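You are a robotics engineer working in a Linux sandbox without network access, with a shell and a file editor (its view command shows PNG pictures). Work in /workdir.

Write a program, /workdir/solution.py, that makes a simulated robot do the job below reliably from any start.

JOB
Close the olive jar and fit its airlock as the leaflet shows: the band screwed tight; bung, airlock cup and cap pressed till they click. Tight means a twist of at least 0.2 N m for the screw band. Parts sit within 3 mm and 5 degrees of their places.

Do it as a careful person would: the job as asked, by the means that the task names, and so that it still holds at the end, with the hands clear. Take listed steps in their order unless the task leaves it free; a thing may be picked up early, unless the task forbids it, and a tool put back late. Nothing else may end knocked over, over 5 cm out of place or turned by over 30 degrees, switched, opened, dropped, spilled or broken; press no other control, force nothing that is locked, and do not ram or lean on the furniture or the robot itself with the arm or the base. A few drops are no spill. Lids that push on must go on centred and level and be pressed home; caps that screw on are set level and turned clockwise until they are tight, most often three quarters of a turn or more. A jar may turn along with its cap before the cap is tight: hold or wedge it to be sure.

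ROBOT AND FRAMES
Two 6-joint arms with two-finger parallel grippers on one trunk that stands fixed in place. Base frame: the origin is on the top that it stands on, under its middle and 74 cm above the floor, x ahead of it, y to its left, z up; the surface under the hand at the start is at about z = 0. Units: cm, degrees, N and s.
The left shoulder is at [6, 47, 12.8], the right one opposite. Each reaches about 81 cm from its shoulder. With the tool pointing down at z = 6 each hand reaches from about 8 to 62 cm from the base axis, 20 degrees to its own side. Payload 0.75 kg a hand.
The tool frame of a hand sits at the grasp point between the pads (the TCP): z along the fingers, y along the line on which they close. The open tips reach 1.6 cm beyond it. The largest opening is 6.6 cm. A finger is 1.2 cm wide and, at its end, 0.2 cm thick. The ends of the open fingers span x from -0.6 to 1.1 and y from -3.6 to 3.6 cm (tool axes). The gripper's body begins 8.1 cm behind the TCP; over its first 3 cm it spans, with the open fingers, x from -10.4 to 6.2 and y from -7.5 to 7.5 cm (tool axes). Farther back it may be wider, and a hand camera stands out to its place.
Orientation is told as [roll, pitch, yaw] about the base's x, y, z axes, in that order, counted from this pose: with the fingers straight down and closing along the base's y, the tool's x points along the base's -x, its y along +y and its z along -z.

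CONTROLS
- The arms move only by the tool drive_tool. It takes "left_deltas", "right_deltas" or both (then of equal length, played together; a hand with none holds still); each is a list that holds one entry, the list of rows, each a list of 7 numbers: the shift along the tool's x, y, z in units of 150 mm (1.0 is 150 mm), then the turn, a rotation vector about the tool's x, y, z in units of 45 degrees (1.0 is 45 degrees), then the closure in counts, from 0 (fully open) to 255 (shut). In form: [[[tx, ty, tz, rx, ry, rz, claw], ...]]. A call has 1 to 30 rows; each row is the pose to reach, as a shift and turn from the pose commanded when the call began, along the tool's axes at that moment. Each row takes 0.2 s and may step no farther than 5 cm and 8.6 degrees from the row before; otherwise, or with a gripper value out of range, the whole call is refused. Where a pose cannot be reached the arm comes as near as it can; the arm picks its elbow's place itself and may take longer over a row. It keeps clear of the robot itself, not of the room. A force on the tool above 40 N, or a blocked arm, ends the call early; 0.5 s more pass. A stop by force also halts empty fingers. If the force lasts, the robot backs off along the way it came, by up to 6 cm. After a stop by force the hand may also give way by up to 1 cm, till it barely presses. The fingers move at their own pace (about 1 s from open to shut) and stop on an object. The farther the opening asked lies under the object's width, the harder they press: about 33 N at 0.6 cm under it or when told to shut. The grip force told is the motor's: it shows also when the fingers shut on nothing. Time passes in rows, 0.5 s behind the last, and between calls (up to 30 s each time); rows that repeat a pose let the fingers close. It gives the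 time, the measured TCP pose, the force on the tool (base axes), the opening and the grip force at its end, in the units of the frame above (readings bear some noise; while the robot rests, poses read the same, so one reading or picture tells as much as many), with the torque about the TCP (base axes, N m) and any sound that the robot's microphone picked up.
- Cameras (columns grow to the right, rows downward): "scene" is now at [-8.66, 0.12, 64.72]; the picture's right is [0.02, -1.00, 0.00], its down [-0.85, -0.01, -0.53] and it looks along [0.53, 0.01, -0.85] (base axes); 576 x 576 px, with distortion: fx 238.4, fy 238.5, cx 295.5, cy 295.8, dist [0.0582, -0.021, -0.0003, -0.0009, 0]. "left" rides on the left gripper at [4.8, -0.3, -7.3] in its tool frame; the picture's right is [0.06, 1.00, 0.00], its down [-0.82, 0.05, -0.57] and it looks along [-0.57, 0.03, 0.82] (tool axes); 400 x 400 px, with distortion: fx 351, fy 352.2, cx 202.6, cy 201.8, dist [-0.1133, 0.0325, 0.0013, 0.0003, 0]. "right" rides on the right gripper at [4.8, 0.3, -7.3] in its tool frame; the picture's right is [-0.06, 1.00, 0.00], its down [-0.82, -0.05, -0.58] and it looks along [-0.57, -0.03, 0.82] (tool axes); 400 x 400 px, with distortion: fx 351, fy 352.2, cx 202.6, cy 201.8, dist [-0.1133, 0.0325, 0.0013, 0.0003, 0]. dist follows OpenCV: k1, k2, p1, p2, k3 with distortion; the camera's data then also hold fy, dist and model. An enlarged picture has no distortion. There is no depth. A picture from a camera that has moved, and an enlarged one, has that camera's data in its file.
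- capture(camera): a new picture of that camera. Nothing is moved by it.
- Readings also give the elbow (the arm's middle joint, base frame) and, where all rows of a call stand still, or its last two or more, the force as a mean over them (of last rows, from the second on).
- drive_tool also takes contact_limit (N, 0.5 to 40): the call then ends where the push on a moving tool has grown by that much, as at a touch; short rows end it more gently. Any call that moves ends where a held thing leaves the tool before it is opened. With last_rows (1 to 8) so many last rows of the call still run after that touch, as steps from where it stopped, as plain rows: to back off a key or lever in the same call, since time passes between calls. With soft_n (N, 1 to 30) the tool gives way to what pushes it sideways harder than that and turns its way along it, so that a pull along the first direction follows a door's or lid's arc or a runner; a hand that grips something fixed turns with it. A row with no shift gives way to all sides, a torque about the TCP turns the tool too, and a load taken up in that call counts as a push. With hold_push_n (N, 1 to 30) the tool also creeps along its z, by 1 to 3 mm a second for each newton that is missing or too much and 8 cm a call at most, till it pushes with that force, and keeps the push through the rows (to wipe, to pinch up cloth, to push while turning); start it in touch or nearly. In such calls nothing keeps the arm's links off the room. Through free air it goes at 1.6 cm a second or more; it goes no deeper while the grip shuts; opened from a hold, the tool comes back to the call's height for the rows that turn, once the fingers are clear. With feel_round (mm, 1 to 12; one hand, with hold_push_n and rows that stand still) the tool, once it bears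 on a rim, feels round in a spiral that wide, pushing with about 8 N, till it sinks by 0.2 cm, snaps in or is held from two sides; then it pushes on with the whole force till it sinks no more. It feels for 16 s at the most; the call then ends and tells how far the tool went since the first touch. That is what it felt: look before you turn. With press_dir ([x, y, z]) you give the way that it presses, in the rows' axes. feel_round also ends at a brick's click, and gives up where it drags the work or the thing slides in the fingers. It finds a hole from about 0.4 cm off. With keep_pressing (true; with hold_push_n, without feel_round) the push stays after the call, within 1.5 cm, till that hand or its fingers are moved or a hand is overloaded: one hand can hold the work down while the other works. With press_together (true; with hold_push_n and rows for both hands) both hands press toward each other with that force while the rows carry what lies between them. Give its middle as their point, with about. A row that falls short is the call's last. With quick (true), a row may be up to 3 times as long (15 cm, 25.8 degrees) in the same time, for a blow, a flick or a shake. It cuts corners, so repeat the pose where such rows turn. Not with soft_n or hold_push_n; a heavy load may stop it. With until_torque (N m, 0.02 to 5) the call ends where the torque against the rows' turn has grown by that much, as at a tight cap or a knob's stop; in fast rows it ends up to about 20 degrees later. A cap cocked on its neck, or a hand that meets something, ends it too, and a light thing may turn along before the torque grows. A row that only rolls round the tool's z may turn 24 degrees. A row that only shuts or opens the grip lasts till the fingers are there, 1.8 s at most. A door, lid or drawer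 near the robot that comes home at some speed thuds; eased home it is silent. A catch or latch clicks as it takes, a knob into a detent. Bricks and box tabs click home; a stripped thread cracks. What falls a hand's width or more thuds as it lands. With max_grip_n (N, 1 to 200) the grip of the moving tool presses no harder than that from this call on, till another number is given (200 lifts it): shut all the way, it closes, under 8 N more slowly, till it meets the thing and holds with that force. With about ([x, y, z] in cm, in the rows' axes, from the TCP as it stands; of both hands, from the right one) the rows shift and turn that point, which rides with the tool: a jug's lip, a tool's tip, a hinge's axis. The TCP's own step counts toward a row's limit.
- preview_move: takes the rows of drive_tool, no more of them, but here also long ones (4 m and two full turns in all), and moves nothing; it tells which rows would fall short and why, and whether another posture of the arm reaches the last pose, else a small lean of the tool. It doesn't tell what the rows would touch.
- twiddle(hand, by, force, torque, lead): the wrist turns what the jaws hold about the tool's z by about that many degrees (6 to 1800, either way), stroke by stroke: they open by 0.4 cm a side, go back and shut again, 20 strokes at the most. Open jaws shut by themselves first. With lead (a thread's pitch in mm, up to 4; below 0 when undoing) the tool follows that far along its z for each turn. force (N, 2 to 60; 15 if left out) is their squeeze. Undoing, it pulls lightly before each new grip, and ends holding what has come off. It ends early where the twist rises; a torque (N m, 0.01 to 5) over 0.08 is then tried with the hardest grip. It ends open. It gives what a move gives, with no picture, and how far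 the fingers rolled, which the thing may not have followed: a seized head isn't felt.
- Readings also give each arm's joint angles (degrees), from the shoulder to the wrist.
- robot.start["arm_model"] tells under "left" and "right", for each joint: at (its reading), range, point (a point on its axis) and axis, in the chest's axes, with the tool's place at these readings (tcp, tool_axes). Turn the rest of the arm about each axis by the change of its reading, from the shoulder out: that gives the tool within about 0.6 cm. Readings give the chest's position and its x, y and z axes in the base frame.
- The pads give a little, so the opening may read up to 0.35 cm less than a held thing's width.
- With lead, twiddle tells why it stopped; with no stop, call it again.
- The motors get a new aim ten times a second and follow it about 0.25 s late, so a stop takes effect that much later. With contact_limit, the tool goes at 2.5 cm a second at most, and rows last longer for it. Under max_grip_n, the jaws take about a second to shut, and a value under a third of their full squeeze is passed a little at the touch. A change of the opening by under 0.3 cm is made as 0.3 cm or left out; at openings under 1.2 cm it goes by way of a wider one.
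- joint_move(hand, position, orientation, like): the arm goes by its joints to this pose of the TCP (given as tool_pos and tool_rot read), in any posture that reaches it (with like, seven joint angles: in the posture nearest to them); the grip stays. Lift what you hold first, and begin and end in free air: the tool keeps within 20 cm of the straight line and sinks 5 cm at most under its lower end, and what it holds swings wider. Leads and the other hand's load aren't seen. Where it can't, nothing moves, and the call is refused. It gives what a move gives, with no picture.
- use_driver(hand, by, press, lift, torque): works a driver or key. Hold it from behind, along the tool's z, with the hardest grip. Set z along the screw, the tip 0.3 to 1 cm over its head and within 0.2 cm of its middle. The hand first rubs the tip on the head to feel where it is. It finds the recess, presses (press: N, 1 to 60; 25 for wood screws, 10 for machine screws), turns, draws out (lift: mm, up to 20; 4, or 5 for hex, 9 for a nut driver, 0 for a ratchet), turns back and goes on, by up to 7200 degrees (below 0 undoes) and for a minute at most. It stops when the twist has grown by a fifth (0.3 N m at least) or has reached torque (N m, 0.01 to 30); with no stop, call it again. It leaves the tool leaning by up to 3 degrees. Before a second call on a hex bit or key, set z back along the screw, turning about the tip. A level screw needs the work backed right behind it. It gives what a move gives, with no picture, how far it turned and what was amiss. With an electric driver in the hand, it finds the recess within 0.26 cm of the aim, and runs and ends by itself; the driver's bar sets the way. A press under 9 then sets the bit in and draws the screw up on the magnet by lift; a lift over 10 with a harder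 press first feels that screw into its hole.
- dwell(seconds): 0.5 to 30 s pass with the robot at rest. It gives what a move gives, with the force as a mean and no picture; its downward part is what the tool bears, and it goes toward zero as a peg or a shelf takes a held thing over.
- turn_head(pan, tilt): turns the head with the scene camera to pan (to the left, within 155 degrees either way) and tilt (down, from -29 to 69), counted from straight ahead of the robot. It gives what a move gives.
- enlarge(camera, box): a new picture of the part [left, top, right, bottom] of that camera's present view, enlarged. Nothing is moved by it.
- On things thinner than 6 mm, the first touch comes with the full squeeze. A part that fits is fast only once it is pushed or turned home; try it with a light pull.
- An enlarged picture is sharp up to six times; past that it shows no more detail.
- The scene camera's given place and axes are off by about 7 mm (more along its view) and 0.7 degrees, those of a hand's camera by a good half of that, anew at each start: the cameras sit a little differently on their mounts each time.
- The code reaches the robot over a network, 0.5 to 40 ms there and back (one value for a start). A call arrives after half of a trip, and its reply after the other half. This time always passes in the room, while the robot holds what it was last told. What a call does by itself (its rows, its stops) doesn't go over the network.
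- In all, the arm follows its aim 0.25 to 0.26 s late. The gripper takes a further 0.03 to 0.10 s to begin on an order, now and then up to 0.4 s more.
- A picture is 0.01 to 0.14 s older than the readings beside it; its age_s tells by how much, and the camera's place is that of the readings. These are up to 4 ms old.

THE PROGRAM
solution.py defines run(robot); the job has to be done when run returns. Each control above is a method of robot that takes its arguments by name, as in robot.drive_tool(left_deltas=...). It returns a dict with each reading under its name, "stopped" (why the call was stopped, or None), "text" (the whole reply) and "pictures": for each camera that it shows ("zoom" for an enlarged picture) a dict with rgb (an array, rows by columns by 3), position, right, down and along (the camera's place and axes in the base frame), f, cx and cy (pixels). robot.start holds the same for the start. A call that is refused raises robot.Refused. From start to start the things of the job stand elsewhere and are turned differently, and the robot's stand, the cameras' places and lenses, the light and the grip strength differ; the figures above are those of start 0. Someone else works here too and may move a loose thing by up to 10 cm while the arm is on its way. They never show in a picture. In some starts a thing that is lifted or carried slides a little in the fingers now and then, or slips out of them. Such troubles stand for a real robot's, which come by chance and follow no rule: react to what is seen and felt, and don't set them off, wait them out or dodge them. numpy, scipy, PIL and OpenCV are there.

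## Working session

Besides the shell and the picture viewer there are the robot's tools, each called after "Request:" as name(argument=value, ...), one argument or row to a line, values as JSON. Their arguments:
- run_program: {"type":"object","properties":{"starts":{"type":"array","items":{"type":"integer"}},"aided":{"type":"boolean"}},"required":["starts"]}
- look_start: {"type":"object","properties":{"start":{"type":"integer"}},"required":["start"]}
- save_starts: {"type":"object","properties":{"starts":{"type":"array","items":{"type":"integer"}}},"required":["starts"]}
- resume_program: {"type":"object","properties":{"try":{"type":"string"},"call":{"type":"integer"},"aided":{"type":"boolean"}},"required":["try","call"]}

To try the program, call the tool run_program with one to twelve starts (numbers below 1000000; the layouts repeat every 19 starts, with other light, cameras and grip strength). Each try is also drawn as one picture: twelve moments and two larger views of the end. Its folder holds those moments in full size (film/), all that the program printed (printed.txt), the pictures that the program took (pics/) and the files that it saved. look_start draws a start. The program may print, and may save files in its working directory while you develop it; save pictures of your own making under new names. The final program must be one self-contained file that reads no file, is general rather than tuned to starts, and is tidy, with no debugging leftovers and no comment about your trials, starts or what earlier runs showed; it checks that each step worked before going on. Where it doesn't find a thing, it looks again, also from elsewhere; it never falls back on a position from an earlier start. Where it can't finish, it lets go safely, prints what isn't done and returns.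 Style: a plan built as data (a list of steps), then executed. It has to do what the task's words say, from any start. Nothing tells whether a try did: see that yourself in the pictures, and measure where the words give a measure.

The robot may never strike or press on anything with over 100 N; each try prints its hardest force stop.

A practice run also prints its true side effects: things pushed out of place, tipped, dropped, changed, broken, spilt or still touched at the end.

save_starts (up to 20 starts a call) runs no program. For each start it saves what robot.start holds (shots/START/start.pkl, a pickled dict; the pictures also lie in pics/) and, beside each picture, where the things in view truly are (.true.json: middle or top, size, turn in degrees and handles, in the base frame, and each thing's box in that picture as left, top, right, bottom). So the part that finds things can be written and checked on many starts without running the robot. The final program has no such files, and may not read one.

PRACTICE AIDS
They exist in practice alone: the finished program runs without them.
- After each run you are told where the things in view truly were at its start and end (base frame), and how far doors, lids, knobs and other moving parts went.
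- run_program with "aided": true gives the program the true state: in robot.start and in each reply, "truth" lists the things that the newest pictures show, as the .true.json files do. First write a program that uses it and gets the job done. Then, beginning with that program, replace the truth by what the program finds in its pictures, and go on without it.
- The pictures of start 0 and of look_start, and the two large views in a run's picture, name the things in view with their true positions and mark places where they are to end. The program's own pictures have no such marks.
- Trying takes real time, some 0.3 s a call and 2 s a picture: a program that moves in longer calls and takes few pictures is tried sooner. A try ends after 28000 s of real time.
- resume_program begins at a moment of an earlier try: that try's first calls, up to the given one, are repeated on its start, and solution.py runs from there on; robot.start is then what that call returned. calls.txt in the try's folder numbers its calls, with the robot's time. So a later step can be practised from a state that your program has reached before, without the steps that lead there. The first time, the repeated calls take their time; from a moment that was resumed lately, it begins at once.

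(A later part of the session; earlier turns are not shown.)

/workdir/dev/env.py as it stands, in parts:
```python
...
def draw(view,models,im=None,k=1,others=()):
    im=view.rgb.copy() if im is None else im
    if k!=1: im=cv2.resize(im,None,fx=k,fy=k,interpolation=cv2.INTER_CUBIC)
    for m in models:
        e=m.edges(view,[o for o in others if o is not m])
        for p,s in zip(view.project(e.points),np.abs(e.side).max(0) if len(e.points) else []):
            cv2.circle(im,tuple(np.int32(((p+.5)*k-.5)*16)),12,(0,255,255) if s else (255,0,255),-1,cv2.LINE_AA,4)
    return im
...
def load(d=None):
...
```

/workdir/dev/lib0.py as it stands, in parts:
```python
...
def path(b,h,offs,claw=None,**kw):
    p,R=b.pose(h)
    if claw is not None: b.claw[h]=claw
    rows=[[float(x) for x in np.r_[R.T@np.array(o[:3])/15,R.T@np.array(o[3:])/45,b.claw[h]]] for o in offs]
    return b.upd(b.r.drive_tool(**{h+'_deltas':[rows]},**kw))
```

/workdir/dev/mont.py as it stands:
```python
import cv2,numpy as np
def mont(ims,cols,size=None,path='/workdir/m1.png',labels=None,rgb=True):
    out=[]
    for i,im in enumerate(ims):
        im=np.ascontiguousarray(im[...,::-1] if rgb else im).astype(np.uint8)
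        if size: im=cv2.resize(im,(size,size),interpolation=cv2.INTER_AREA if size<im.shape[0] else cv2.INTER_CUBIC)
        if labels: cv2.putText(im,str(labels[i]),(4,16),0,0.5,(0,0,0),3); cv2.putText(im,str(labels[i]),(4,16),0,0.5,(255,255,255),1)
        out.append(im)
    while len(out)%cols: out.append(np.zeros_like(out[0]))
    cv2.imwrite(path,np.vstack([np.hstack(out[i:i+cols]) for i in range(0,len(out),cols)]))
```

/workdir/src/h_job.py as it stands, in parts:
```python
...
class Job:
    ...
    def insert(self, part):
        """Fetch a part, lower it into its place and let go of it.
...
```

Request:
run_program(
  starts=[400,401,402,403,404,405,406,407,408,409,410,411],
  aided=true,
)

```text
start 400: the program ran to its end; ended at 824 s after 435 calls; force stops 0; side effects: none; picture: runs/077_start400/film.png
truly, at the start (base frame, cm): olive jar middle [28.0, 5.3, 8.3], turned -153.0 degrees; stoneware weight middle [41.1, 17.2, 1.3], turned -14.0 degrees; rubber seal middle [14.6, 14.8, 0.4], turned 10.0 degrees; lid with a hole middle [20.1, 35.6, 1.1], turned -76.0 degrees; airlock float middle [31.3, -20.0, 1.7], turned 24.0 degrees; screw band middle [35.9, 27.4, 0.9], turned -48.0 degrees; rubber bung middle [16.6, -4.5, 1.3], turned 22.0 degrees; airlock cup middle [42.1, -32.5, 1.8], turned -155.0 degrees; airlock cap middle [40.7, 1.5, 0.6], turned 9.0 degrees; airlock holder middle [35.5, -11.0, 1.1], turned -90.0 degrees; leaflet middle [56.6, 26.9, 13.3], turned -90.0 degrees
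truly, at the end (base frame, cm): olive jar middle [27.3, 5.9, 8.3], turned -163.0 degrees; stoneware weight middle [27.3, 5.9, 14.4], turned -34.0 degrees; lid with a hole middle [27.4, 5.8, 17.2], turned 114.0 degrees; screw band middle [27.3, 5.9, 16.2], turned 87.0 degrees; rubber bung middle [27.4, 5.8, 18.4], turned -43.0 degrees; airlock cup middle [27.4, 5.8, 21.4], turned -111.0 degrees; airlock cap middle [27.4, 5.8, 24.6], turned -110.0 degrees; leaflet middle [56.6, 26.9, 13.3], turned -90.0 degrees
done

start 401: the program ran to its end; ended at 755 s after 427 calls; force stops 28, the hardest at 53 N; side effects: oj band is still touched; picture: runs/077_start401/film.png
truly, at the start (base frame, cm): olive jar middle [28.8, -4.4, 8.3], turned -92.0 degrees; stoneware weight middle [10.5, 6.9, 1.3], turned 84.0 degrees; rubber seal middle [19.1, 23.4, 0.4], turned -59.0 degrees; lid with a hole middle [43.6, 2.6, 1.1], turned 43.0 degrees; airlock float middle [29.1, -16.4, 1.7], turned -14.0 degrees; screw band middle [32.6, 16.7, 0.9], turned 0.0 degrees; rubber bung middle [46.8, -14.0, 1.3], turned 47.0 degrees; airlock cup middle [21.3, 5.3, 1.8], turned -85.0 degrees; airlock cap middle [17.5, -9.9, 0.6], turned 17.0 degrees; airlock holder middle [35.5, -21.0, 1.1], turned -90.0 degrees; leaflet middle [61.9, 25.5, 13.3], turned -89.0 degrees
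truly, at the end (base frame, cm): olive jar middle [28.8, -4.4, 8.3], turned -92.0 degrees; stoneware weight middle [28.7, -4.5, 14.4], turned -15.0 degrees; lid with a hole middle [28.7, -4.6, 17.2], turned 72.0 degrees; airlock float middle [29.1, -16.4, 1.7], turned -14.0 degrees; screw band middle [35.8, 15.5, 2.8], turned 1.0 degrees; rubber bung middle [46.8, -14.0, 1.3], turned 47.0 degrees; airlock cup middle [21.3, 5.3, 1.8], turned -85.0 degrees; airlock cap middle [17.5, -9.9, 0.6], turned 17.0 degrees; leaflet middle [61.9, 25.5, 13.3], turned -89.0 degrees; airlock holder middle [35.5, -21.0, 1.1], turned -90.0 degrees
 the left arm stopped in row 7 (left hand): the force on the tool passed its limit at 46 N (the readings are from after the stop); the commanded pose is now the measured one
put band: the left arm stopped in row 7 (left hand): the force on the tool passed its limit at 44 N (the readings are from after the stop); the commanded pose is now the measured one
put band: the left arm stopped in row 7 (left hand): the force on the tool passed its limit at 48 N (the readings are from after the stop); the commanded pose is now the measured one
put band: the left arm stopped in row 7 (left hand): the force on the tool passed its limit at 49 N (the readings are from after the stop); the commanded pose is now the measured one
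put band: the left arm stopped in row 6 (left hand): the force on the tool passed its limit at 47 N (the readings are from after the stop); the commanded pose is now the measured one
put band: the left arm stopped in row 7 (left hand): the force on the tool passed its limit at 45 N (the readings are from after the stop); the commanded pose is now the measured one
put band: the left arm stopped in row 7 (left hand): the force on the tool passed its limit at 51 N (the readings are from after the stop); the commanded pose is now the measured one
put band: the left arm stopped in row 7 (left hand): the force on the tool passed its limit at 49 N (the readings are from after the stop); the commanded pose is now the measured one
put band: the left arm stopped in row 7 (left hand): the force on the tool passed its limit at 46 N (the readings are from after the stop); the commanded pose is now the measured one
withdrawing: the left arm stopped in row 7 (left hand): the force on the tool passed its limit at 43 N (the readings are from after the stop); the commanded pose is now the measured one
withdrawing: the left arm stopped in row 6 (left hand): the force on the tool passed its limit at 44 N (the readings are from after the stop); the commanded pose is now the measured one
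withdrawing: the left arm stopped in row 6 (left hand): the force on the tool passed its limit at 49 N (the readings are from after the stop); the commanded pose is now the measured one
withdrawing: the left arm stopped in row 7 (left hand): the force on the tool passed its limit at 44 N (the readings are from after the stop); the commanded pose is now the measured one
not done: put band, screw band, put bung, click bung, put cup, click cup, put float, centre float, put cap, click cap

start 402: the program ran to its end; ended at 787 s after 414 calls; force stops 0; side effects: none; picture: runs/077_start402/film.png
truly, at the start (base frame, cm): olive jar middle [30.0, 2.2, 8.3], turned 95.0 degrees; stoneware weight middle [27.4, 18.5, 1.3], turned -40.0 degrees; rubber seal middle [18.6, 24.5, 0.4], turned 110.0 degrees; lid with a hole middle [10.9, 8.9, 1.1], turned 177.0 degrees; airlock float middle [17.8, 3.7, 1.7], turned -43.0 degrees; screw band middle [22.5, 35.8, 0.9], turned -10.0 degrees; rubber bung middle [23.0, -27.5, 1.3], turned 99.0 degrees; airlock cup middle [7.6, -15.1, 1.8], turned 94.0 degrees; airlock cap middle [23.4, -20.8, 0.6], turned -115.0 degrees; airlock holder middle [20.5, -11.0, 1.1], turned -90.0 degrees; leaflet middle [47.2, 36.8, 13.3], turned -103.0 degrees
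truly, at the end (base frame, cm): olive jar middle [29.9, 2.2, 8.3], turned 94.0 degrees; stoneware weight middle [29.9, 2.3, 14.4], turned -50.0 degrees; lid with a hole middle [29.8, 2.3, 17.2], turned -166.0 degrees; screw band middle [29.9, 2.2, 16.2], turned 168.0 degrees; rubber bung middle [29.8, 2.3, 18.4], turned 135.0 degrees; airlock cup middle [29.8, 2.3, 21.4], turned -121.0 degrees; airlock cap middle [29.8, 2.3, 24.6], turned 147.0 degrees; leaflet middle [47.2, 36.8, 13.3], turned -103.0 degrees
done

start 403: the program ran to its end; ended at 850 s after 453 calls; force stops 0; side effects: none; picture: runs/077_start403/film.png
truly, at the start (base frame, cm): olive jar middle [24.5, 10.4, 8.3], turned 9.0 degrees; stoneware weight middle [24.0, 27.7, 1.3], turned 175.0 degrees; rubber seal middle [9.1, 25.2, 0.4], turned -80.0 degrees; lid with a hole middle [38.2, 8.8, 1.1], turned 15.0 degrees; airlock float middle [13.2, -20.2, 1.7], turned -71.0 degrees; screw band middle [28.1, 36.6, 0.9], turned 87.0 degrees; rubber bung middle [15.6, -10.1, 1.3], turned 3.0 degrees; airlock cup middle [35.4, -18.6, 1.8], turned -22.0 degrees; airlock cap middle [23.2, -32.5, 0.6], turned 102.0 degrees; airlock holder middle [30.5, -6.0, 1.1], turned -90.0 degrees; leaflet middle [56.2, 28.3, 13.3], turned -91.0 degrees
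truly, at the end (base frame, cm): olive jar middle [24.5, 10.5, 8.3], turned 8.0 degrees; stoneware weight middle [24.5, 10.5, 14.4], turned -135.0 degrees; lid with a hole middle [24.4, 10.7, 17.2], turned 0.0 degrees; screw band middle [24.5, 10.5, 16.2], turned -137.0 degrees; rubber bung middle [24.4, 10.7, 18.4], turned 12.0 degrees; airlock cup middle [24.4, 10.7, 21.4], turned -106.0 degrees; airlock cap middle [24.4, 10.7, 24.6], turned 161.0 degrees; leaflet middle [56.2, 28.3, 13.3], turned -91.0 degrees
put weight: the weight is not where it was expected
done

start 404: the program ran to its end; ended at 955 s after 491 calls; force stops 0; side effects: none; picture: runs/077_start404/film.png
truly, at the start (base frame, cm): olive jar middle [16.9, 6.6, 8.3], turned -31.0 degrees; stoneware weight middle [40.6, 13.2, 1.3], turned 30.0 degrees; rubber seal middle [20.3, 27.2, 0.4], turned 82.0 degrees; lid with a hole middle [43.4, -3.9, 1.1], turned -56.0 degrees; airlock float middle [22.7, -12.2, 1.7], turned -126.0 degrees; screw band middle [39.2, 32.7, 0.9], turned 96.0 degrees; rubber bung middle [25.5, -5.7, 1.3], turned 70.0 degrees; airlock cup middle [3.8, -15.4, 1.8], turned 140.0 degrees; airlock cap middle [43.4, -22.5, 0.6], turned 39.0 degrees; airlock holder middle [30.5, -16.0, 1.1], turned -90.0 degrees; leaflet middle [61.4, 16.6, 13.3], turned -82.0 degrees
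truly, at the end (base frame, cm): olive jar middle [16.9, 6.6, 8.3], turned -33.0 degrees; lid with a hole middle [16.8, 6.6, 17.2], turned -84.0 degrees; screw band middle [16.9, 6.6, 16.2], turned -126.0 degrees; rubber bung middle [16.8, 6.6, 18.4], turned 27.0 degrees; airlock cup middle [16.8, 6.6, 21.4], turned 102.0 degrees; airlock cap middle [16.8, 6.6, 24.6], turned 102.0 degrees; airlock holder middle [30.5, -16.0, 1.1], turned -90.0 degrees
put cup: there is no free way for the left arm
done

start 405: the program ran to its end; ended at 994 s after 503 calls; force stops 0; side effects: none; picture: runs/077_start405/film.png
truly, at the start (base frame, cm): olive jar middle [23.5, 3.2, 8.3], turned -113.0 degrees; stoneware weight middle [42.1, 39.9, 1.3], turned -113.0 degrees; rubber seal middle [11.3, 26.7, 0.4], turned -106.0 degrees; lid with a hole middle [32.7, 18.8, 1.1], turned 166.0 degrees; airlock float middle [41.6, -31.8, 1.7], turned -125.0 degrees; screw band middle [32.8, 35.4, 0.9], turned 73.0 degrees; rubber bung middle [11.9, 10.2, 1.3], turned -87.0 degrees; airlock cup middle [43.9, -12.2, 1.8], turned -148.0 degrees; airlock cap middle [38.1, -1.0, 0.6], turned -75.0 degrees; airlock holder middle [35.5, -11.0, 1.1], turned -90.0 degrees; leaflet middle [63.7, 22.3, 13.3], turned -81.0 degrees
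truly, at the end (base frame, cm): olive jar middle [23.6, 3.3, 8.3], turned -113.0 degrees; stoneware weight middle [23.6, 3.3, 14.4], turned -124.0 degrees; lid with a hole middle [23.5, 3.2, 17.2], turned 144.0 degrees; screw band middle [23.6, 3.3, 16.2], turned -155.0 degrees; rubber bung middle [23.5, 3.2, 18.4], turned -89.0 degrees; airlock cup middle [23.5, 3.2, 21.4], turned -107.0 degrees; airlock cap middle [23.5, 3.2, 24.6], turned -25.0 degrees
put float: the float is not where it was expected
done

start 406: the program ran to its end; ended at 890 s after 444 calls; force stops 0; side effects: none; picture: runs/077_start406/film.png
truly, at the start (base frame, cm): olive jar middle [40.8, 3.8, 8.3], turned -9.0 degrees; stoneware weight middle [11.8, 16.8, 1.3], turned -127.0 degrees; rubber seal middle [29.4, 24.8, 0.4], turned 34.0 degrees; lid with a hole middle [33.9, 16.0, 1.1], turned 100.0 degrees; airlock float middle [39.1, -27.2, 1.7], turned 174.0 degrees; screw band middle [43.1, 31.6, 0.9], turned -55.0 degrees; rubber bung middle [25.8, -26.7, 1.3], turned 147.0 degrees; airlock cup middle [13.2, -20.2, 1.8], turned 118.0 degrees; airlock cap middle [14.7, -2.7, 0.6], turned -83.0 degrees; airlock holder middle [35.5, -11.0, 1.1], turned -90.0 degrees; leaflet middle [62.9, 25.3, 13.3], turned -98.0 degrees
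truly, at the end (base frame, cm): olive jar middle [39.3, 6.5, 8.3], turned -11.0 degrees; stoneware weight middle [39.2, 6.5, 14.4], turned -106.0 degrees; rubber seal middle [39.3, 6.5, 16.3], turned 22.0 degrees; lid with a hole middle [39.2, 6.6, 17.2], turned 148.0 degrees; screw band middle [39.3, 6.5, 16.2], turned -61.0 degrees; rubber bung middle [39.2, 6.6, 18.4], turned -159.0 degrees; airlock cup middle [39.2, 6.6, 21.4], turned -111.0 degrees; airlock cap middle [39.2, 6.6, 24.6], turned -35.0 degrees
done

start 407: the program ran to its end; ended at 890 s after 483 calls; force stops 0; side effects: none; picture: runs/077_start407/film.png
truly, at the start (base frame, cm): olive jar middle [27.6, -8.0, 8.3], turned -98.0 degrees; stoneware weight middle [12.9, 2.6, 1.3], turned 97.0 degrees; rubber seal middle [38.6, 0.1, 0.4], turned -93.0 degrees; lid with a hole middle [14.3, 29.9, 1.1], turned -12.0 degrees; airlock float middle [26.2, -34.2, 1.7], turned 27.0 degrees; screw band middle [38.4, 15.5, 0.9], turned 5.0 degrees; rubber bung middle [37.5, -32.8, 1.3], turned 27.0 degrees; airlock cup middle [45.3, -8.3, 1.8], turned 167.0 degrees; airlock cap middle [18.8, -21.5, 0.6], turned -34.0 degrees; airlock holder middle [35.5, -21.0, 1.1], turned -90.0 degrees
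truly, at the end (base frame, cm): olive jar middle [27.4, -8.1, 8.3], turned -97.0 degrees; stoneware weight middle [27.4, -8.0, 14.4], turned 108.0 degrees; lid with a hole middle [27.4, -7.9, 17.2], turned 118.0 degrees; screw band middle [27.4, -8.1, 16.2], turned -85.0 degrees; rubber bung middle [27.4, -7.9, 18.4], turned 52.0 degrees; airlock cup middle [27.4, -7.9, 21.4], turned 101.0 degrees; airlock cap middle [27.4, -7.9, 24.6], turned -67.0 degrees; airlock holder middle [35.5, -21.0, 1.1], turned -90.0 degrees
done

start 408: the program ran to its end; ended at 1007 s after 536 calls; force stops 0; side effects: none; picture: runs/077_start408/film.png
truly, at the start (base frame, cm): olive jar middle [30.5, 10.1, 8.3], turned 68.0 degrees; stoneware weight middle [7.1, 28.4, 1.3], turned -146.0 degrees; rubber seal middle [37.9, 44.1, 0.4], turned 174.0 degrees; lid with a hole middle [36.5, 34.4, 1.1], turned -101.0 degrees; airlock float middle [41.1, 2.3, 1.7], turned 166.0 degrees; screw band middle [21.3, 31.8, 0.9], turned -154.0 degrees; rubber bung middle [37.6, 21.2, 1.3], turned -176.0 degrees; airlock cup middle [19.3, -6.1, 1.8], turned 166.0 degrees; airlock cap middle [30.0, -27.1, 0.6], turned -9.0 degrees; airlock holder middle [30.5, -6.0, 1.1], turned -90.0 degrees; leaflet middle [59.9, 38.6, 13.3], turned -97.0 degrees
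truly, at the end (base frame, cm): olive jar middle [29.8, 11.0, 8.3], turned 54.0 degrees; rubber seal middle [29.7, 11.0, 16.3], turned 109.0 degrees; lid with a hole middle [29.7, 11.1, 17.2], turned -151.0 degrees; screw band middle [29.8, 11.0, 16.2], turned -21.0 degrees; rubber bung middle [29.7, 11.1, 18.4], turned -49.0 degrees; airlock cup middle [29.7, 11.1, 21.4], turned -126.0 degrees; airlock cap middle [29.7, 11.1, 24.6], turned 40.0 degrees; leaflet middle [59.9, 38.6, 13.3], turned -97.0 degrees
put cap: the cap is not where it was expected
done

start 409: the program ran to its end; ended at 898 s after 476 calls; force stops 0; side effects: none; picture: runs/077_start409/film.png
truly, at the start (base frame, cm): olive jar middle [19.6, -4.5, 8.3], turned -38.0 degrees; stoneware weight middle [31.6, 6.3, 1.3], turned 93.0 degrees; rubber seal middle [37.8, -15.8, 0.4], turned 16.0 degrees; lid with a hole middle [7.3, -17.9, 1.1], turned 111.0 degrees; airlock float middle [32.7, -35.2, 1.7], turned 37.0 degrees; screw band middle [20.3, 24.1, 0.9], turned -84.0 degrees; rubber bung middle [13.8, -28.1, 1.3], turned -131.0 degrees; airlock cup middle [1.9, -32.0, 1.8], turned -53.0 degrees; airlock cap middle [24.1, -30.6, 0.6], turned 20.0 degrees; airlock holder middle [25.5, -21.0, 1.1], turned -90.0 degrees; leaflet middle [53.0, 23.1, 13.3], turned -83.0 degrees
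truly, at the end (base frame, cm): olive jar middle [19.4, -4.5, 8.3], turned -37.0 degrees; lid with a hole middle [19.4, -4.5, 17.2], turned 95.0 degrees; screw band middle [19.4, -4.5, 16.2], turned -73.0 degrees; rubber bung middle [19.4, -4.5, 18.4], turned 92.0 degrees; airlock cup middle [19.4, -4.5, 21.4], turned -116.0 degrees; airlock cap middle [19.4, -4.5, 24.6], turned 49.0 degrees; airlock holder middle [25.5, -21.0, 1.1], turned -90.0 degrees; leaflet middle [53.0, 23.1, 13.3], turned -83.0 degrees
put seal: the seal is not where it was expected
done

start 410: the program ran to its end; ended at 871 s after 473 calls; force stops 0; side effects: none; picture: runs/077_start410/film.png
truly, at the start (base frame, cm): olive jar middle [27.9, -6.1, 8.3], turned -101.0 degrees; stoneware weight middle [14.6, -19.1, 1.3], turned -106.0 degrees; rubber seal middle [27.0, 30.2, 0.4], turned -1.0 degrees; lid with a hole middle [39.1, 15.8, 1.1], turned 92.0 degrees; airlock float middle [7.2, -20.1, 1.7], turned 162.0 degrees; screw band middle [40.0, -2.3, 0.9], turned -165.0 degrees; rubber bung middle [53.2, -34.3, 1.3], turned 44.0 degrees; airlock cup middle [48.6, -15.4, 1.8], turned -63.0 degrees; airlock cap middle [22.1, -27.8, 0.6], turned -99.0 degrees; airlock holder middle [35.5, -21.0, 1.1], turned -90.0 degrees
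truly, at the end (base frame, cm): olive jar middle [27.8, -6.2, 8.3], turned -101.0 degrees; stoneware weight middle [27.8, -6.2, 14.4], turned -126.0 degrees; rubber seal middle [27.8, -6.2, 16.3], turned -12.0 degrees; lid with a hole middle [27.8, -6.3, 17.2], turned 70.0 degrees; screw band middle [27.8, -6.2, 16.2], turned 73.0 degrees; rubber bung middle [27.8, -6.3, 18.4], turned 89.0 degrees; airlock cup middle [27.8, -6.3, 21.4], turned -121.0 degrees; airlock cap middle [27.8, -6.3, 24.6], turned -88.0 degrees; airlock holder middle [35.5, -21.0, 1.1], turned -90.0 degrees
done

start 411: the program ran to its end; ended at 678 s after 363 calls; force stops 0; side effects: none; picture: runs/077_start411/film.png
truly, at the start (base frame, cm): olive jar middle [17.8, -7.1, 8.3], turned 103.0 degrees; stoneware weight middle [37.3, 16.2, 1.3], turned 114.0 degrees; rubber seal middle [19.3, 27.6, 0.4], turned -94.0 degrees; lid with a hole middle [24.3, 7.6, 1.1], turned 14.0 degrees; airlock float middle [24.7, -32.5, 1.7], turned -137.0 degrees; screw band middle [32.4, 28.3, 0.9], turned -179.0 degrees; rubber bung middle [29.8, 17.8, 1.3], turned 160.0 degrees; airlock cup middle [46.5, -13.2, 1.8], turned -154.0 degrees; airlock cap middle [43.2, -2.9, 0.6], turned 141.0 degrees; airlock holder middle [35.5, -11.0, 1.1], turned -90.0 degrees; leaflet middle [61.5, 22.4, 13.3], turned -84.0 degrees
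truly, at the end (base frame, cm): olive jar middle [17.8, -7.4, 8.3], turned 100.0 degrees; stoneware weight middle [17.8, -7.3, 14.4], turned 81.0 degrees; lid with a hole middle [17.8, -7.4, 17.2], turned 4.0 degrees; screw band middle [17.8, -7.4, 16.2], turned 156.0 degrees; rubber bung middle [17.8, -7.4, 18.4], turned 126.0 degrees; airlock cup middle [17.8, -7.4, 21.4], turned -117.0 degrees; airlock cap middle [17.8, -7.4, 24.6], turned 162.0 degrees; airlock holder middle [35.5, -11.0, 1.1], turned -90.0 degrees
done
```

```bash
cd /workdir; awk '/ put band/,0' runs/077_start401/log.txt | cut -c1-260 | head -90
```

```text
[137 252] put band
[137 252] take left band
[139 260]   fit#61 band moved [0.69 0.09 0.3 ] turn [ 0.22  0.05 -0.  ] at [32.72 15.92  0.3 ] sup 0.93 fill 0.95 
[141 262]   fit#62 band moved [ 0.04  0.09 -0.01] turn [0.11 0.09 0.  ] at [32.77 15.98  0.3 ] sup 0.96 fill 0.92 
[143 265]   fit#63 band moved [ 0.03 -0.01 -0.01] turn [-0.06 -0.01 -0.  ] at [32.81 15.95  0.29] sup 0.96 fill 0.93 
[147 270]   fit#64 band moved [-0.1  -0.06  0.03] turn [-0.75 -0.61  0.  ] at [32.28 16.4   3.37] sup 0.96 fill 0.91 
[147 270] approach left band
[149 274]    TRUE band [-2.2  4.4 23.5] tilt 3 yaw -17.0
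[149 274]   fit#65 band moved [-0.02 -0.02 -0.02] turn [-0.04  0.05 -0.  ] at [26.58 -0.8  23.  ] sup 0.97 fill 0.90 
[149 274]   fit#66 seal+lid moved [-0.12 -0.22 -0.14] turn [-0.05  0.08  0.  ] at [28.52 -5.34  0.27] sup 0.94 fill 1.00 rel [-1.98  4.52  0.  ]
[149 274] align left band
[152 279]    TRUE band [-0.1  0.  19.6] tilt 0 yaw -17.0
[152 279]   fit#67 band moved [-0.03  0.    0.03] turn [-0.02  0.   -0.  ] at [28.6  -5.26 19.05] sup 0.99 fill 0.89 
[152 279]   fit#68 seal+lid moved [0.1  0.07 0.02] turn [-0.08 -0.02  0.  ] at [28.67 -5.27  0.28] sup 0.85 fill 0.86 rel [-0.06 -0.02  0.  ]
[156 286]    TRUE weight [-0.1 -0.1 14.4] tilt 0; band [-0.1  0.  18.2] tilt 0 yaw -17.0
[156 286]   fit#69 band moved [ 0.04  0.01 -0.03] turn [ 0.06 -0.01 -0.  ] at [28.64 -5.21 17.62] sup 0.98 fill 0.89 
[156 286]   fit#70 seal+lid moved [-0.    0.   -0.01] turn [ 0. -0. -0.] at [28.66 -5.24  0.28] sup 0.81 fill 0.85 rel [-0.02  0.03  0.  ]
[157 288] bear 1.42 0.0 went [ 0.11 -0.23 -0.9 ] F [0.4, -0.7, 6.1]
[158 288]    TRUE band [ 0.  -0.2 17.4] tilt 7 yaw -17.0
[158 288]   fit#71 band moved [-0.08  0.06  0.07] turn [6.96 1.82 0.03] at [28.65 -5.29 16.79] sup 0.95 fill 0.87 rel [ 0.46 -1.91 -0.12]
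[158 288]   fit#72 seal+lid moved [-0.01  0.    0.01] turn [-0.1  -0.04  0.  ] at [28.66 -5.27  0.29] sup 0.76 fill 0.80 rel [ 0.   -0.05  0.  ]
[158 288] GAUGE band held [ 0.   -0.05  1.23] slant 7.1 sup 0.95 w 5.74
[160 298] STOP stopped in row 2 (left hand): it sank and bears again, or is held from two sides; the commanded pose is now the measured one
[160 298] TEXT the left tool went since the first touch: [0.2, -0.43, -2.08]
[160 298] FEEL 3.0 went [ 0.26 -0.59 -2.26]
[161 298]    TRUE seal [ 0.  -0.1 16.3] tilt 0; lid [ 0.  -0.2 17.2] tilt 0; band [ 0.1 -0.4 17.1] tilt 12 yaw -21.0
[161 298]   fit#73 band moved [0.06 0.2  0.33] turn [-2.15  0.79  0.17] at [28.97 -5.73 14.81] sup 0.87 fill 0.12 rel [ 0.34 -0.85 -0.08]
[161 298]   fit#74 seal+lid moved [-0.09  0.13  0.16] turn [-0.52 -0.14  0.  ] at [28.61 -5.26  0.43] sup 0.59 fill 0.25 rel [ 0.39 -0.6   0.  ]
[161 298] GAUGE band held [ 0.31 -0.49 -0.74] slant 5.9 sup 0.87 w 5.42
[162 301] align left band
[164 303]    TRUE band [-0.2  0.4 21.4] tilt 5 yaw -20.0
[164 303]   fit#75 band moved [ 0.08 -0.67  0.66] turn [-2.57 -1.75  0.01] at [28.9  -5.94 19.82] sup 0.41 fill 0.98 
[164 303]   fit#76 band moved [ 0.01 -0.15  0.98] turn [-0.62 -0.52  0.  ] at [28.81 -5.39 20.14] sup 0.55 fill 0.96 
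[164 303]   fit#77 band moved [-0.18  0.22  1.56] turn [-3.    1.42  0.56] at [28.53 -4.93 20.79] sup 0.37 fill 0.85 
[164 303]   fit#78 band moved [-0.15  0.18  0.76] turn [ 1.29 -0.31  0.19] at [28.7  -5.16 19.87] sup 0.34 fill 0.78 
[164 303]   fit#79 band moved [ 0.18 -0.39 -1.04] turn [ 0.28 -0.44 -0.25] at [28.88 -5.38 18.31] sup 0.42 fill 0.95 
[164 303]   fit#80 band moved [-0.06 -0.75  0.16] turn [ 3.13 -0.19  0.69] at [28.86 -6.22 19.23] sup 0.25 fill 0.92 
[164 303]   fit#81 band moved [-1.48  0.81 -0.14] turn [0.85 1.31 0.71] at [27.16 -4.09 19.38] sup 0.25 fill 0.71 
[164 303]   fit#82 band moved [-0.02 -0.01  0.24] turn [ 1.45 -3.19  2.98] at [29.03 -5.65 19.36] sup 0.21 fill 0.63 
[164 303]   fit#83 seal+lid moved [ 0.03 -0.15  0.11] turn [-0.02  0.25  0.  ] at [28.62 -5.4   0.39] sup 0.86 fill 0.93 rel [0.1  0.01 0.  ]
[170 318]    TRUE band [-0.5  0.7 19.1] tilt 6 yaw -20.0
[170 318]   fit#84 band moved [0.09 0.09 0.04] turn [-0.25  0.98  0.  ] at [28.59 -4.99 17.83] sup 0.54 fill 0.94 
[170 318]   fit#85 band moved [0.09 0.1  0.04] turn [-0.21  1.02  0.  ] at [28.59 -4.98 17.83] sup 0.53 fill 0.94 
[170 318]   fit#86 band moved [ 0.54 -0.66  0.08] turn [-0.16 -3.07 -0.63] at [29.14 -5.81 17.89] sup 0.54 fill 0.78 
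[170 318]   fit#87 band moved [-0.04  0.05  0.  ] turn [5.11 2.06 0.03] at [28.42 -4.88 17.74] sup 0.45 fill 0.84 
[170 318]   fit#88 band moved [ 0.14 -0.35  0.29] turn [ 6.97  2.58 -0.21] at [28.69 -5.48 18.16] sup 0.42 fill 0.68 
[170 318]   fit#89 band moved [-0.03 -0.25 -0.44] turn [3.52 0.92 0.27] at [28.43 -5.15 17.23] sup 0.39 fill 0.76 
[170 318]   fit#90 band moved [-0.94  0.62  0.41] turn [ 3.07 -0.82 -1.66] at [27.71 -4.64 18.24] sup 0.54 fill 0.74 
[170 318]   fit#91 band moved [-0.49  1.06  0.35] turn [13.13  2.8   2.23] at [27.94 -3.66 17.86] sup 0.49 fill 0.49 
[170 318]   fit#92 seal+lid moved [ 0.03 -0.05 -0.05] turn [ 0.   -0.01  0.  ] at [28.74 -5.44  0.33] sup 0.66 fill 0.42 rel [-0.14  0.46  0.  ]
[176 333]    TRUE band [-0.6  0.6 19.3] tilt 7 yaw -19.0
[176 333]   fit#93 band moved [0.01 0.07 0.15] turn [ 0.37 -0.32  0.  ] at [28.54 -5.02 18.08] sup 0.56 fill 0.93 
[176 333]   fit#94 band moved [0.01 0.07 0.15] turn [ 0.37 -0.34  0.  ] at [28.54 -5.02 18.08] sup 0.55 fill 0.93 
[176 333]   fit#95 band moved [ 0.42 -0.77  0.01] turn [-1.35 -2.22 -0.35] at [29.02 -5.97 17.97] sup 0.43 fill 0.81 
[176 333]   fit#96 band moved [ 0.03 -0.04 -0.16] turn [ 1.84  2.1  -0.27] at [28.5  -5.04 17.71] sup 0.47 fill 0.82 
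[176 333]   fit#97 band moved [ 0.29 -0.67  0.28] turn [ 5.    1.82 -0.15] at [28.87 -5.87 18.29] sup 0.35 fill 0.68 
[176 333]   fit#98 band moved [ 0.13 -0.23 -0.42] turn [ 1.96 -2.72  1.61] at [28.65 -5.15 17.38] sup 0.40 fill 0.72 
[176 333]   fit#99 band moved [-0.03  0.52  0.22] turn [ 4.37 -0.17 -1.6 ] at [28.63 -4.78 18.23] sup 0.56 fill 0.72 
[176 333]   fit#100 band moved [-0.24  0.49  0.05] turn [ 5.08  3.02 -0.65] at [28.17 -4.36 17.71] sup 0.45 fill 0.48 
[176 333]   fit#101 seal+lid moved [-0.22  0.47  0.31] turn [-0.01  0.    0.  ] at [28.51 -4.97  0.64] sup 0.46 fill 0.38 rel [ 0.03 -0.05  0.  ]
[183 350]    TRUE band [-0.8  0.8 19.3] tilt 6 yaw -19.0
[183 350]   fit#102 band moved [ 0.   -0.02 -0.04] turn [-0.15 -0.43  0.  ] at [28.37 -4.8  18.12] sup 0.56 fill 0.94 
[183 350]   fit#103 band moved [ 0.   -0.   -0.04] turn [-0.13 -0.41  0.  ] at [28.37 -4.78 18.12] sup 0.57 fill 0.94 
[183 350]   fit#104 band moved [ 0.35 -0.44  0.05] turn [-1.26 -3.26 -0.56] at [28.82 -5.36 18.24] sup 0.55 fill 0.81 
[183 350]   fit#105 band moved [-0.28  0.12 -0.12] turn [ 2.96  1.65 -0.1 ] at [28.02 -4.51 17.96] sup 0.42 fill 0.73 
[183 350]   fit#106 band moved [ 0.79 -0.86  0.08] turn [0.87 2.71 1.03] at [29.21 -5.86 18.31] sup 0.44 fill 0.65 
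[183 350]   fit#107 band moved [-0.58  1.03  0.32] turn [6.42 1.88 0.36] at [27.67 -3.47 18.28] sup 0.42 fill 0.42 
[183 350]   fit#108 band moved [-0.05  0.43 -0.02] turn [ 5.23 -0.31 -2.01] at [28.49 -4.64 18.23] sup 0.57 fill 0.73 
[183 350]   fit#109 band moved [-0.81  1.4   0.57] turn [11.27  5.07 -0.27] at [27.38 -2.98 18.34] sup 0.47 fill 0.53 
[183 350]   fit#110 seal+lid moved [-0.23  0.36  0.13] turn [-0.01 -0.    0.  ] at [28.28 -4.62  0.78] sup 0.68 fill 0.41 rel [ 0.09 -0.18  0.  ]
[188 363]    TRUE lid [-0.1 -0.1 17.2] tilt 0; band [-1.2  1.6 19.3] tilt 10 yaw -18.0
[188 363]   fit#111 band moved [ 0.   -0.27  0.47] turn [-0.05 -0.55  0.  ] at [28.09 -4.55 18.65] sup 0.50 fill 0.65 
[188 363]   fit#112 band moved [-0.04 -0.24  0.48] turn [-0.09 -1.12  0.  ] at [28.06 -4.52 18.66] sup 0.45 fill 0.67 
[188 363]   fit#113 band moved [ 0.43 -1.13  0.27] turn [-1.14 -0.34  0.04] at [28.56 -5.54 18.49] sup 0.29 fill 0.44 
[188 363]   fit#114 band moved [-0.41  0.39  0.65] turn [ 4.2  -0.62  0.52] at [27.64 -3.73 18.76] sup 0.99 fill 0.87 
[188 363]   fit#115 seal+lid moved [ 0.29 -0.7  -0.44] turn [ 0.   -0.02  0.  ] at [28.58 -5.31  0.33] sup 0.64 fill 0.96 rel [-0.93  1.58  0.  ]
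[195 378]    TRUE lid [-0.1 -0.2 17.2] tilt 0; band [-0.3  0.3 19.2] tilt 1 yaw -19.0
[195 378]   fit#116 band moved [ 0.01 -0.03  0.08] turn [ 0.01 -0.11  0.  ] at [28.46 -4.95 18.59] sup 0.98 fill 0.86 
[195 378]   fit#117 seal+lid moved [ 0.02 -0.09 -0.08] turn [-0.01 -0.02  0.  ] at [28.6  -5.4   0.25] sup 0.78 fill 0.85 rel [-0.13  0.45  0.  ]
[196 381] STOP stopped in row 8 (left hand): the force on the tool passed its limit at 42 N (the readings are from after the stop); the commanded pose is now the measured one
[196 381] TEXT stops so far: 1, the hardest at 42 N
[196 381] TROUBLE the left arm stopped in row 8 (left hand): the force on the tool passed its limit at 42 N (the readings are from after the stop); the commanded pose is now the measured one
[196 381] start_afresh 4
[197 382] TEXT stops so far: 1, the hardest at 42 N
[198 383] TEXT stops so far: 1, the hardest at 42 N
[199 383]    TRUE band [-0.8  1.4 21.7] tilt 1 yaw -19.0
[199 383]   fit#118 band moved [-0.02  0.    0.01] turn [-0.05  0.02  0.  ] at [27.93 -3.82 21.03] sup 0.97 fill 0.86 
[199 383] set_down left band
[200 389] TEXT stops so far: 1, the hardest at 42 N
[201 391] TEXT stops so far: 1, the hardest at 42 N
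```

View /workdir/runs/077_start401/film.png

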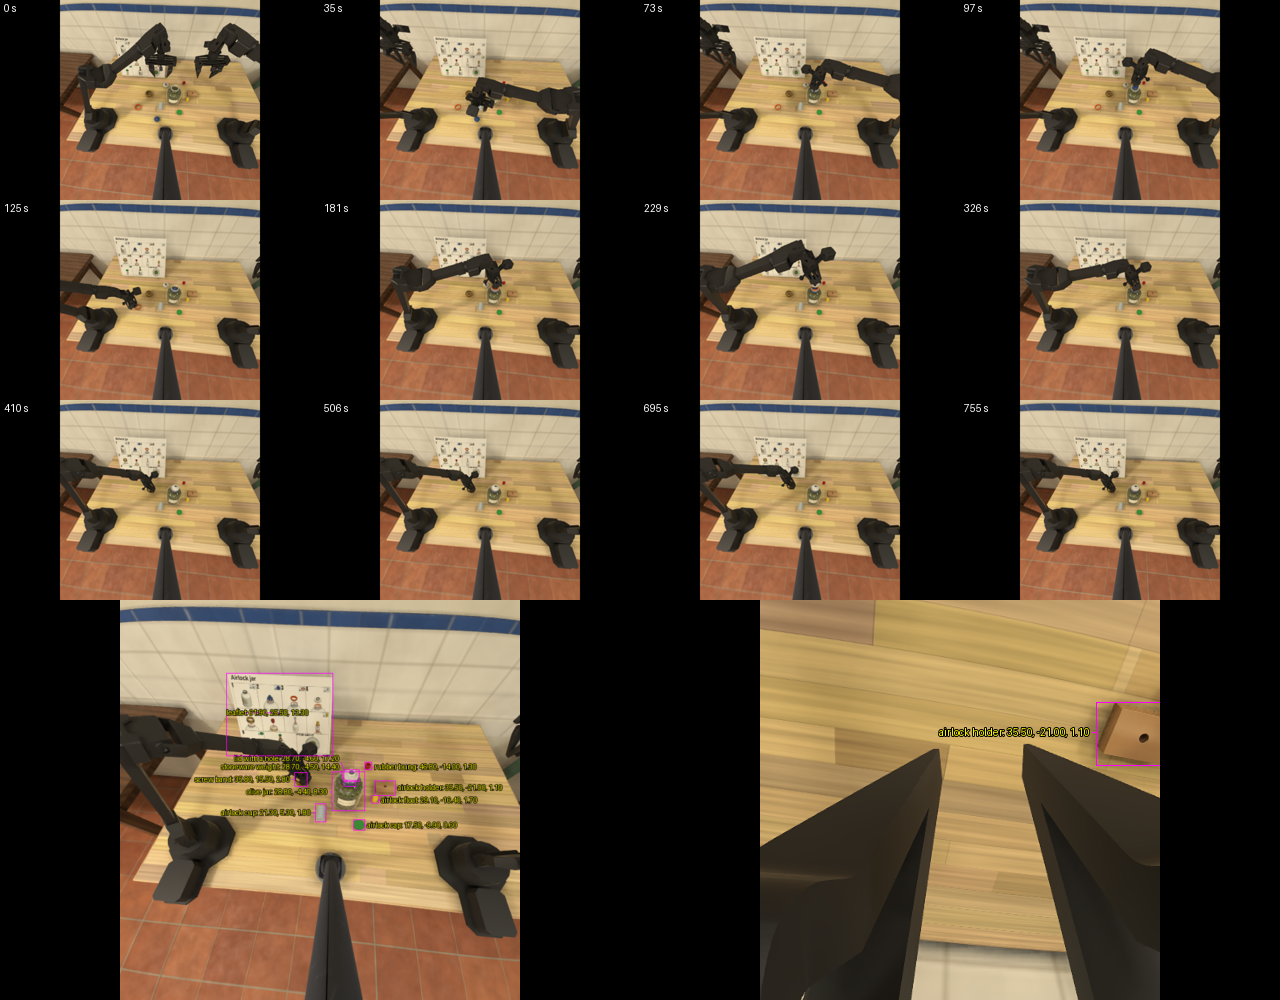

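```bash
cd /workdir && awk '/^\[199 383\] set_down/,0' runs/077_start401/log.txt | grep -v "stops so far" | cut -c1-200 | head -50; python3 - <<'E'
import sys; sys.path.insert(0,'dev')
from env import *
S=load('/workdir/runs/077_start401')
ids=[69,71,73,76,84,93,102,114,116,118,119,120]
ims=[]
for i in ids:
    s=S[i]; ims.append(draw(s['view'],[s['body']],k=1))
mont(ims,4,380,labels=ids)
E
```

```text
[199 383] set_down left band
[204 396] STOP stopped in row 7 (left hand): the force on the tool passed its limit at 46 N (the readings are from after the stop); the commanded pose is now the measured one
[204 396] TROUBLE the left arm stopped in row 7 (left hand): the force on the tool passed its limit at 46 N (the readings are from after the stop); the commanded pose is now the measured one
[204 396] start_afresh 4
[207 398]    TRUE weight [-0.1 -0.1 14.4] tilt 0
[207 398]   fit#119 band moved [ 0.02  0.02 -0.  ] turn [ 0.11 -0.02 -0.  ] at [35.92 15.07  5.  ] sup 0.98 fill 0.89 
[207 398] set_down left band
[212 409] STOP stopped in row 7 (left hand): the force on the tool passed its limit at 46 N (the readings are from after the stop); the commanded pose is now the measured one
[212 409] TROUBLE the left arm stopped in row 7 (left hand): the force on the tool passed its limit at 46 N (the readings are from after the stop); the commanded pose is now the measured one
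[212 409] start_afresh 4
[215 411]   fit#120 band moved [ 0.   -0.   -0.01] turn [-0.01  0.02  0.  ] at [35.85 15.16  5.  ] sup 0.98 fill 0.89 
[215 411] set_down left band
[221 424] STOP stopped in row 7 (left hand): the force on the tool passed its limit at 50 N (the readings are from after the stop); the commanded pose is now the measured one
[221 424] TROUBLE the left arm stopped in row 7 (left hand): the force on the tool passed its limit at 50 N (the readings are from after the stop); the commanded pose is now the measured one
[221 424] start_afresh 4
[224 426]    TRUE seal [ 0.  -0.1 16.3] tilt 0
[224 426]   fit#121 band moved [ 0.    0.01 -0.  ] turn [-0.06 -0.05  0.  ] at [35.78 15.19  4.92] sup 0.98 fill 0.89 
[224 426] set_down left band
[229 437] STOP stopped in row 7 (left hand): the force on the tool passed its limit at 43 N (the readings are from after the stop); the commanded pose is now the measured one
[229 437] TROUBLE the left arm stopped in row 7 (left hand): the force on the tool passed its limit at 43 N (the readings are from after the stop); the commanded pose is now the measured one
[229 437] start_afresh 4
[232 439]   fit#122 band moved [-0.01 -0.01  0.01] turn [ 0.06 -0.06 -0.  ] at [35.78 15.17  5.01] sup 0.98 fill 0.89 
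[232 439] set_down left band
[238 452] STOP stopped in row 7 (left hand): the force on the tool passed its limit at 47 N (the readings are from after the stop); the commanded pose is now the measured one
[238 452] TROUBLE the left arm stopped in row 7 (left hand): the force on the tool passed its limit at 47 N (the readings are from after the stop); the commanded pose is now the measured one
[238 452] start_afresh 4
[241 453]   fit#123 band moved [ 0.   -0.03  0.  ] turn [-0.08 -0.02  0.  ] at [35.89 15.07  4.92] sup 0.96 fill 0.89 
[241 453] set_down left band
[246 464] STOP stopped in row 7 (left hand): the force on the tool passed its limit at 46 N (the readings are from after the stop); the commanded pose is now the measured one
[246 464] TROUBLE the left arm stopped in row 7 (left hand): the force on the tool passed its limit at 46 N (the readings are from after the stop); the commanded pose is now the measured one
[246 464] start_afresh 4
[249 466]   fit#124 band moved [-0.    0.03 -0.01] turn [ 0.1  -0.04 -0.  ] at [35.95 15.06  4.91] sup 0.97 fill 0.89 
[249 466] set_down left band
[255 479] STOP stopped in row 7 (left hand): the force on the tool passed its limit at 50 N (the readings are from after the stop); the commanded pose is now the measured one
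[255 479] TROUBLE the left arm stopped in row 7 (left hand): the force on the tool passed its limit at 50 N (the readings are from after the stop); the commanded pose is now the measured one
[255 479] start_afresh 4
[258 481]   fit#125 band moved [-0.03 -0.01 -0.03] turn [-0.05 -0.01  0.  ] at [35.84 14.99  4.83] sup 0.97 fill 0.89 
[258 481] set_down left band
[264 494] STOP stopped in row 7 (left hand): the force on the tool passed its limit at 47 N (the readings are from after the stop); the commanded pose is now the measured one
[264 494] TROUBLE the left arm stopped in row 7 (left hand): the force on the tool passed its limit at 47 N (the readings are from after the stop); the commanded pose is now the measured one
[264 494] start_afresh 4
[267 496]   fit#126 band moved [ 0.01 -0.    0.05] turn [ 0.05  0.01 -0.  ] at [35.92 15.26  4.94] sup 0.98 fill 0.89 
[267 496] set_down left band
[273 508] STOP stopped in row 7 (left hand): the force on the tool passed its limit at 49 N (the readings are from after the stop); the commanded pose is now the measured one
[273 508] TROUBLE the left arm stopped in row 7 (left hand): the force on the tool passed its limit at 49 N (the readings are from after the stop); the commanded pose is now the measured one
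[273 508] start_afresh 4
[276 510]   fit#127 band moved [ 0.   -0.   -0.02] turn [-0.01 -0.11 -0.  ] at [35.82 15.12  4.94] sup 0.97 fill 0.89 
[276 510] set_down left band
[281 521] STOP stopped in row 7 (left hand): the force on the tool passed its limit at 42 N (the readings are from after the stop); the commanded pose is now the measured one
[281 521] TROUBLE the left arm stopped in row 7 (left hand): the force on the tool passed its limit at 42 N (the readings are from after the stop); the commanded pose is now the measured one
```

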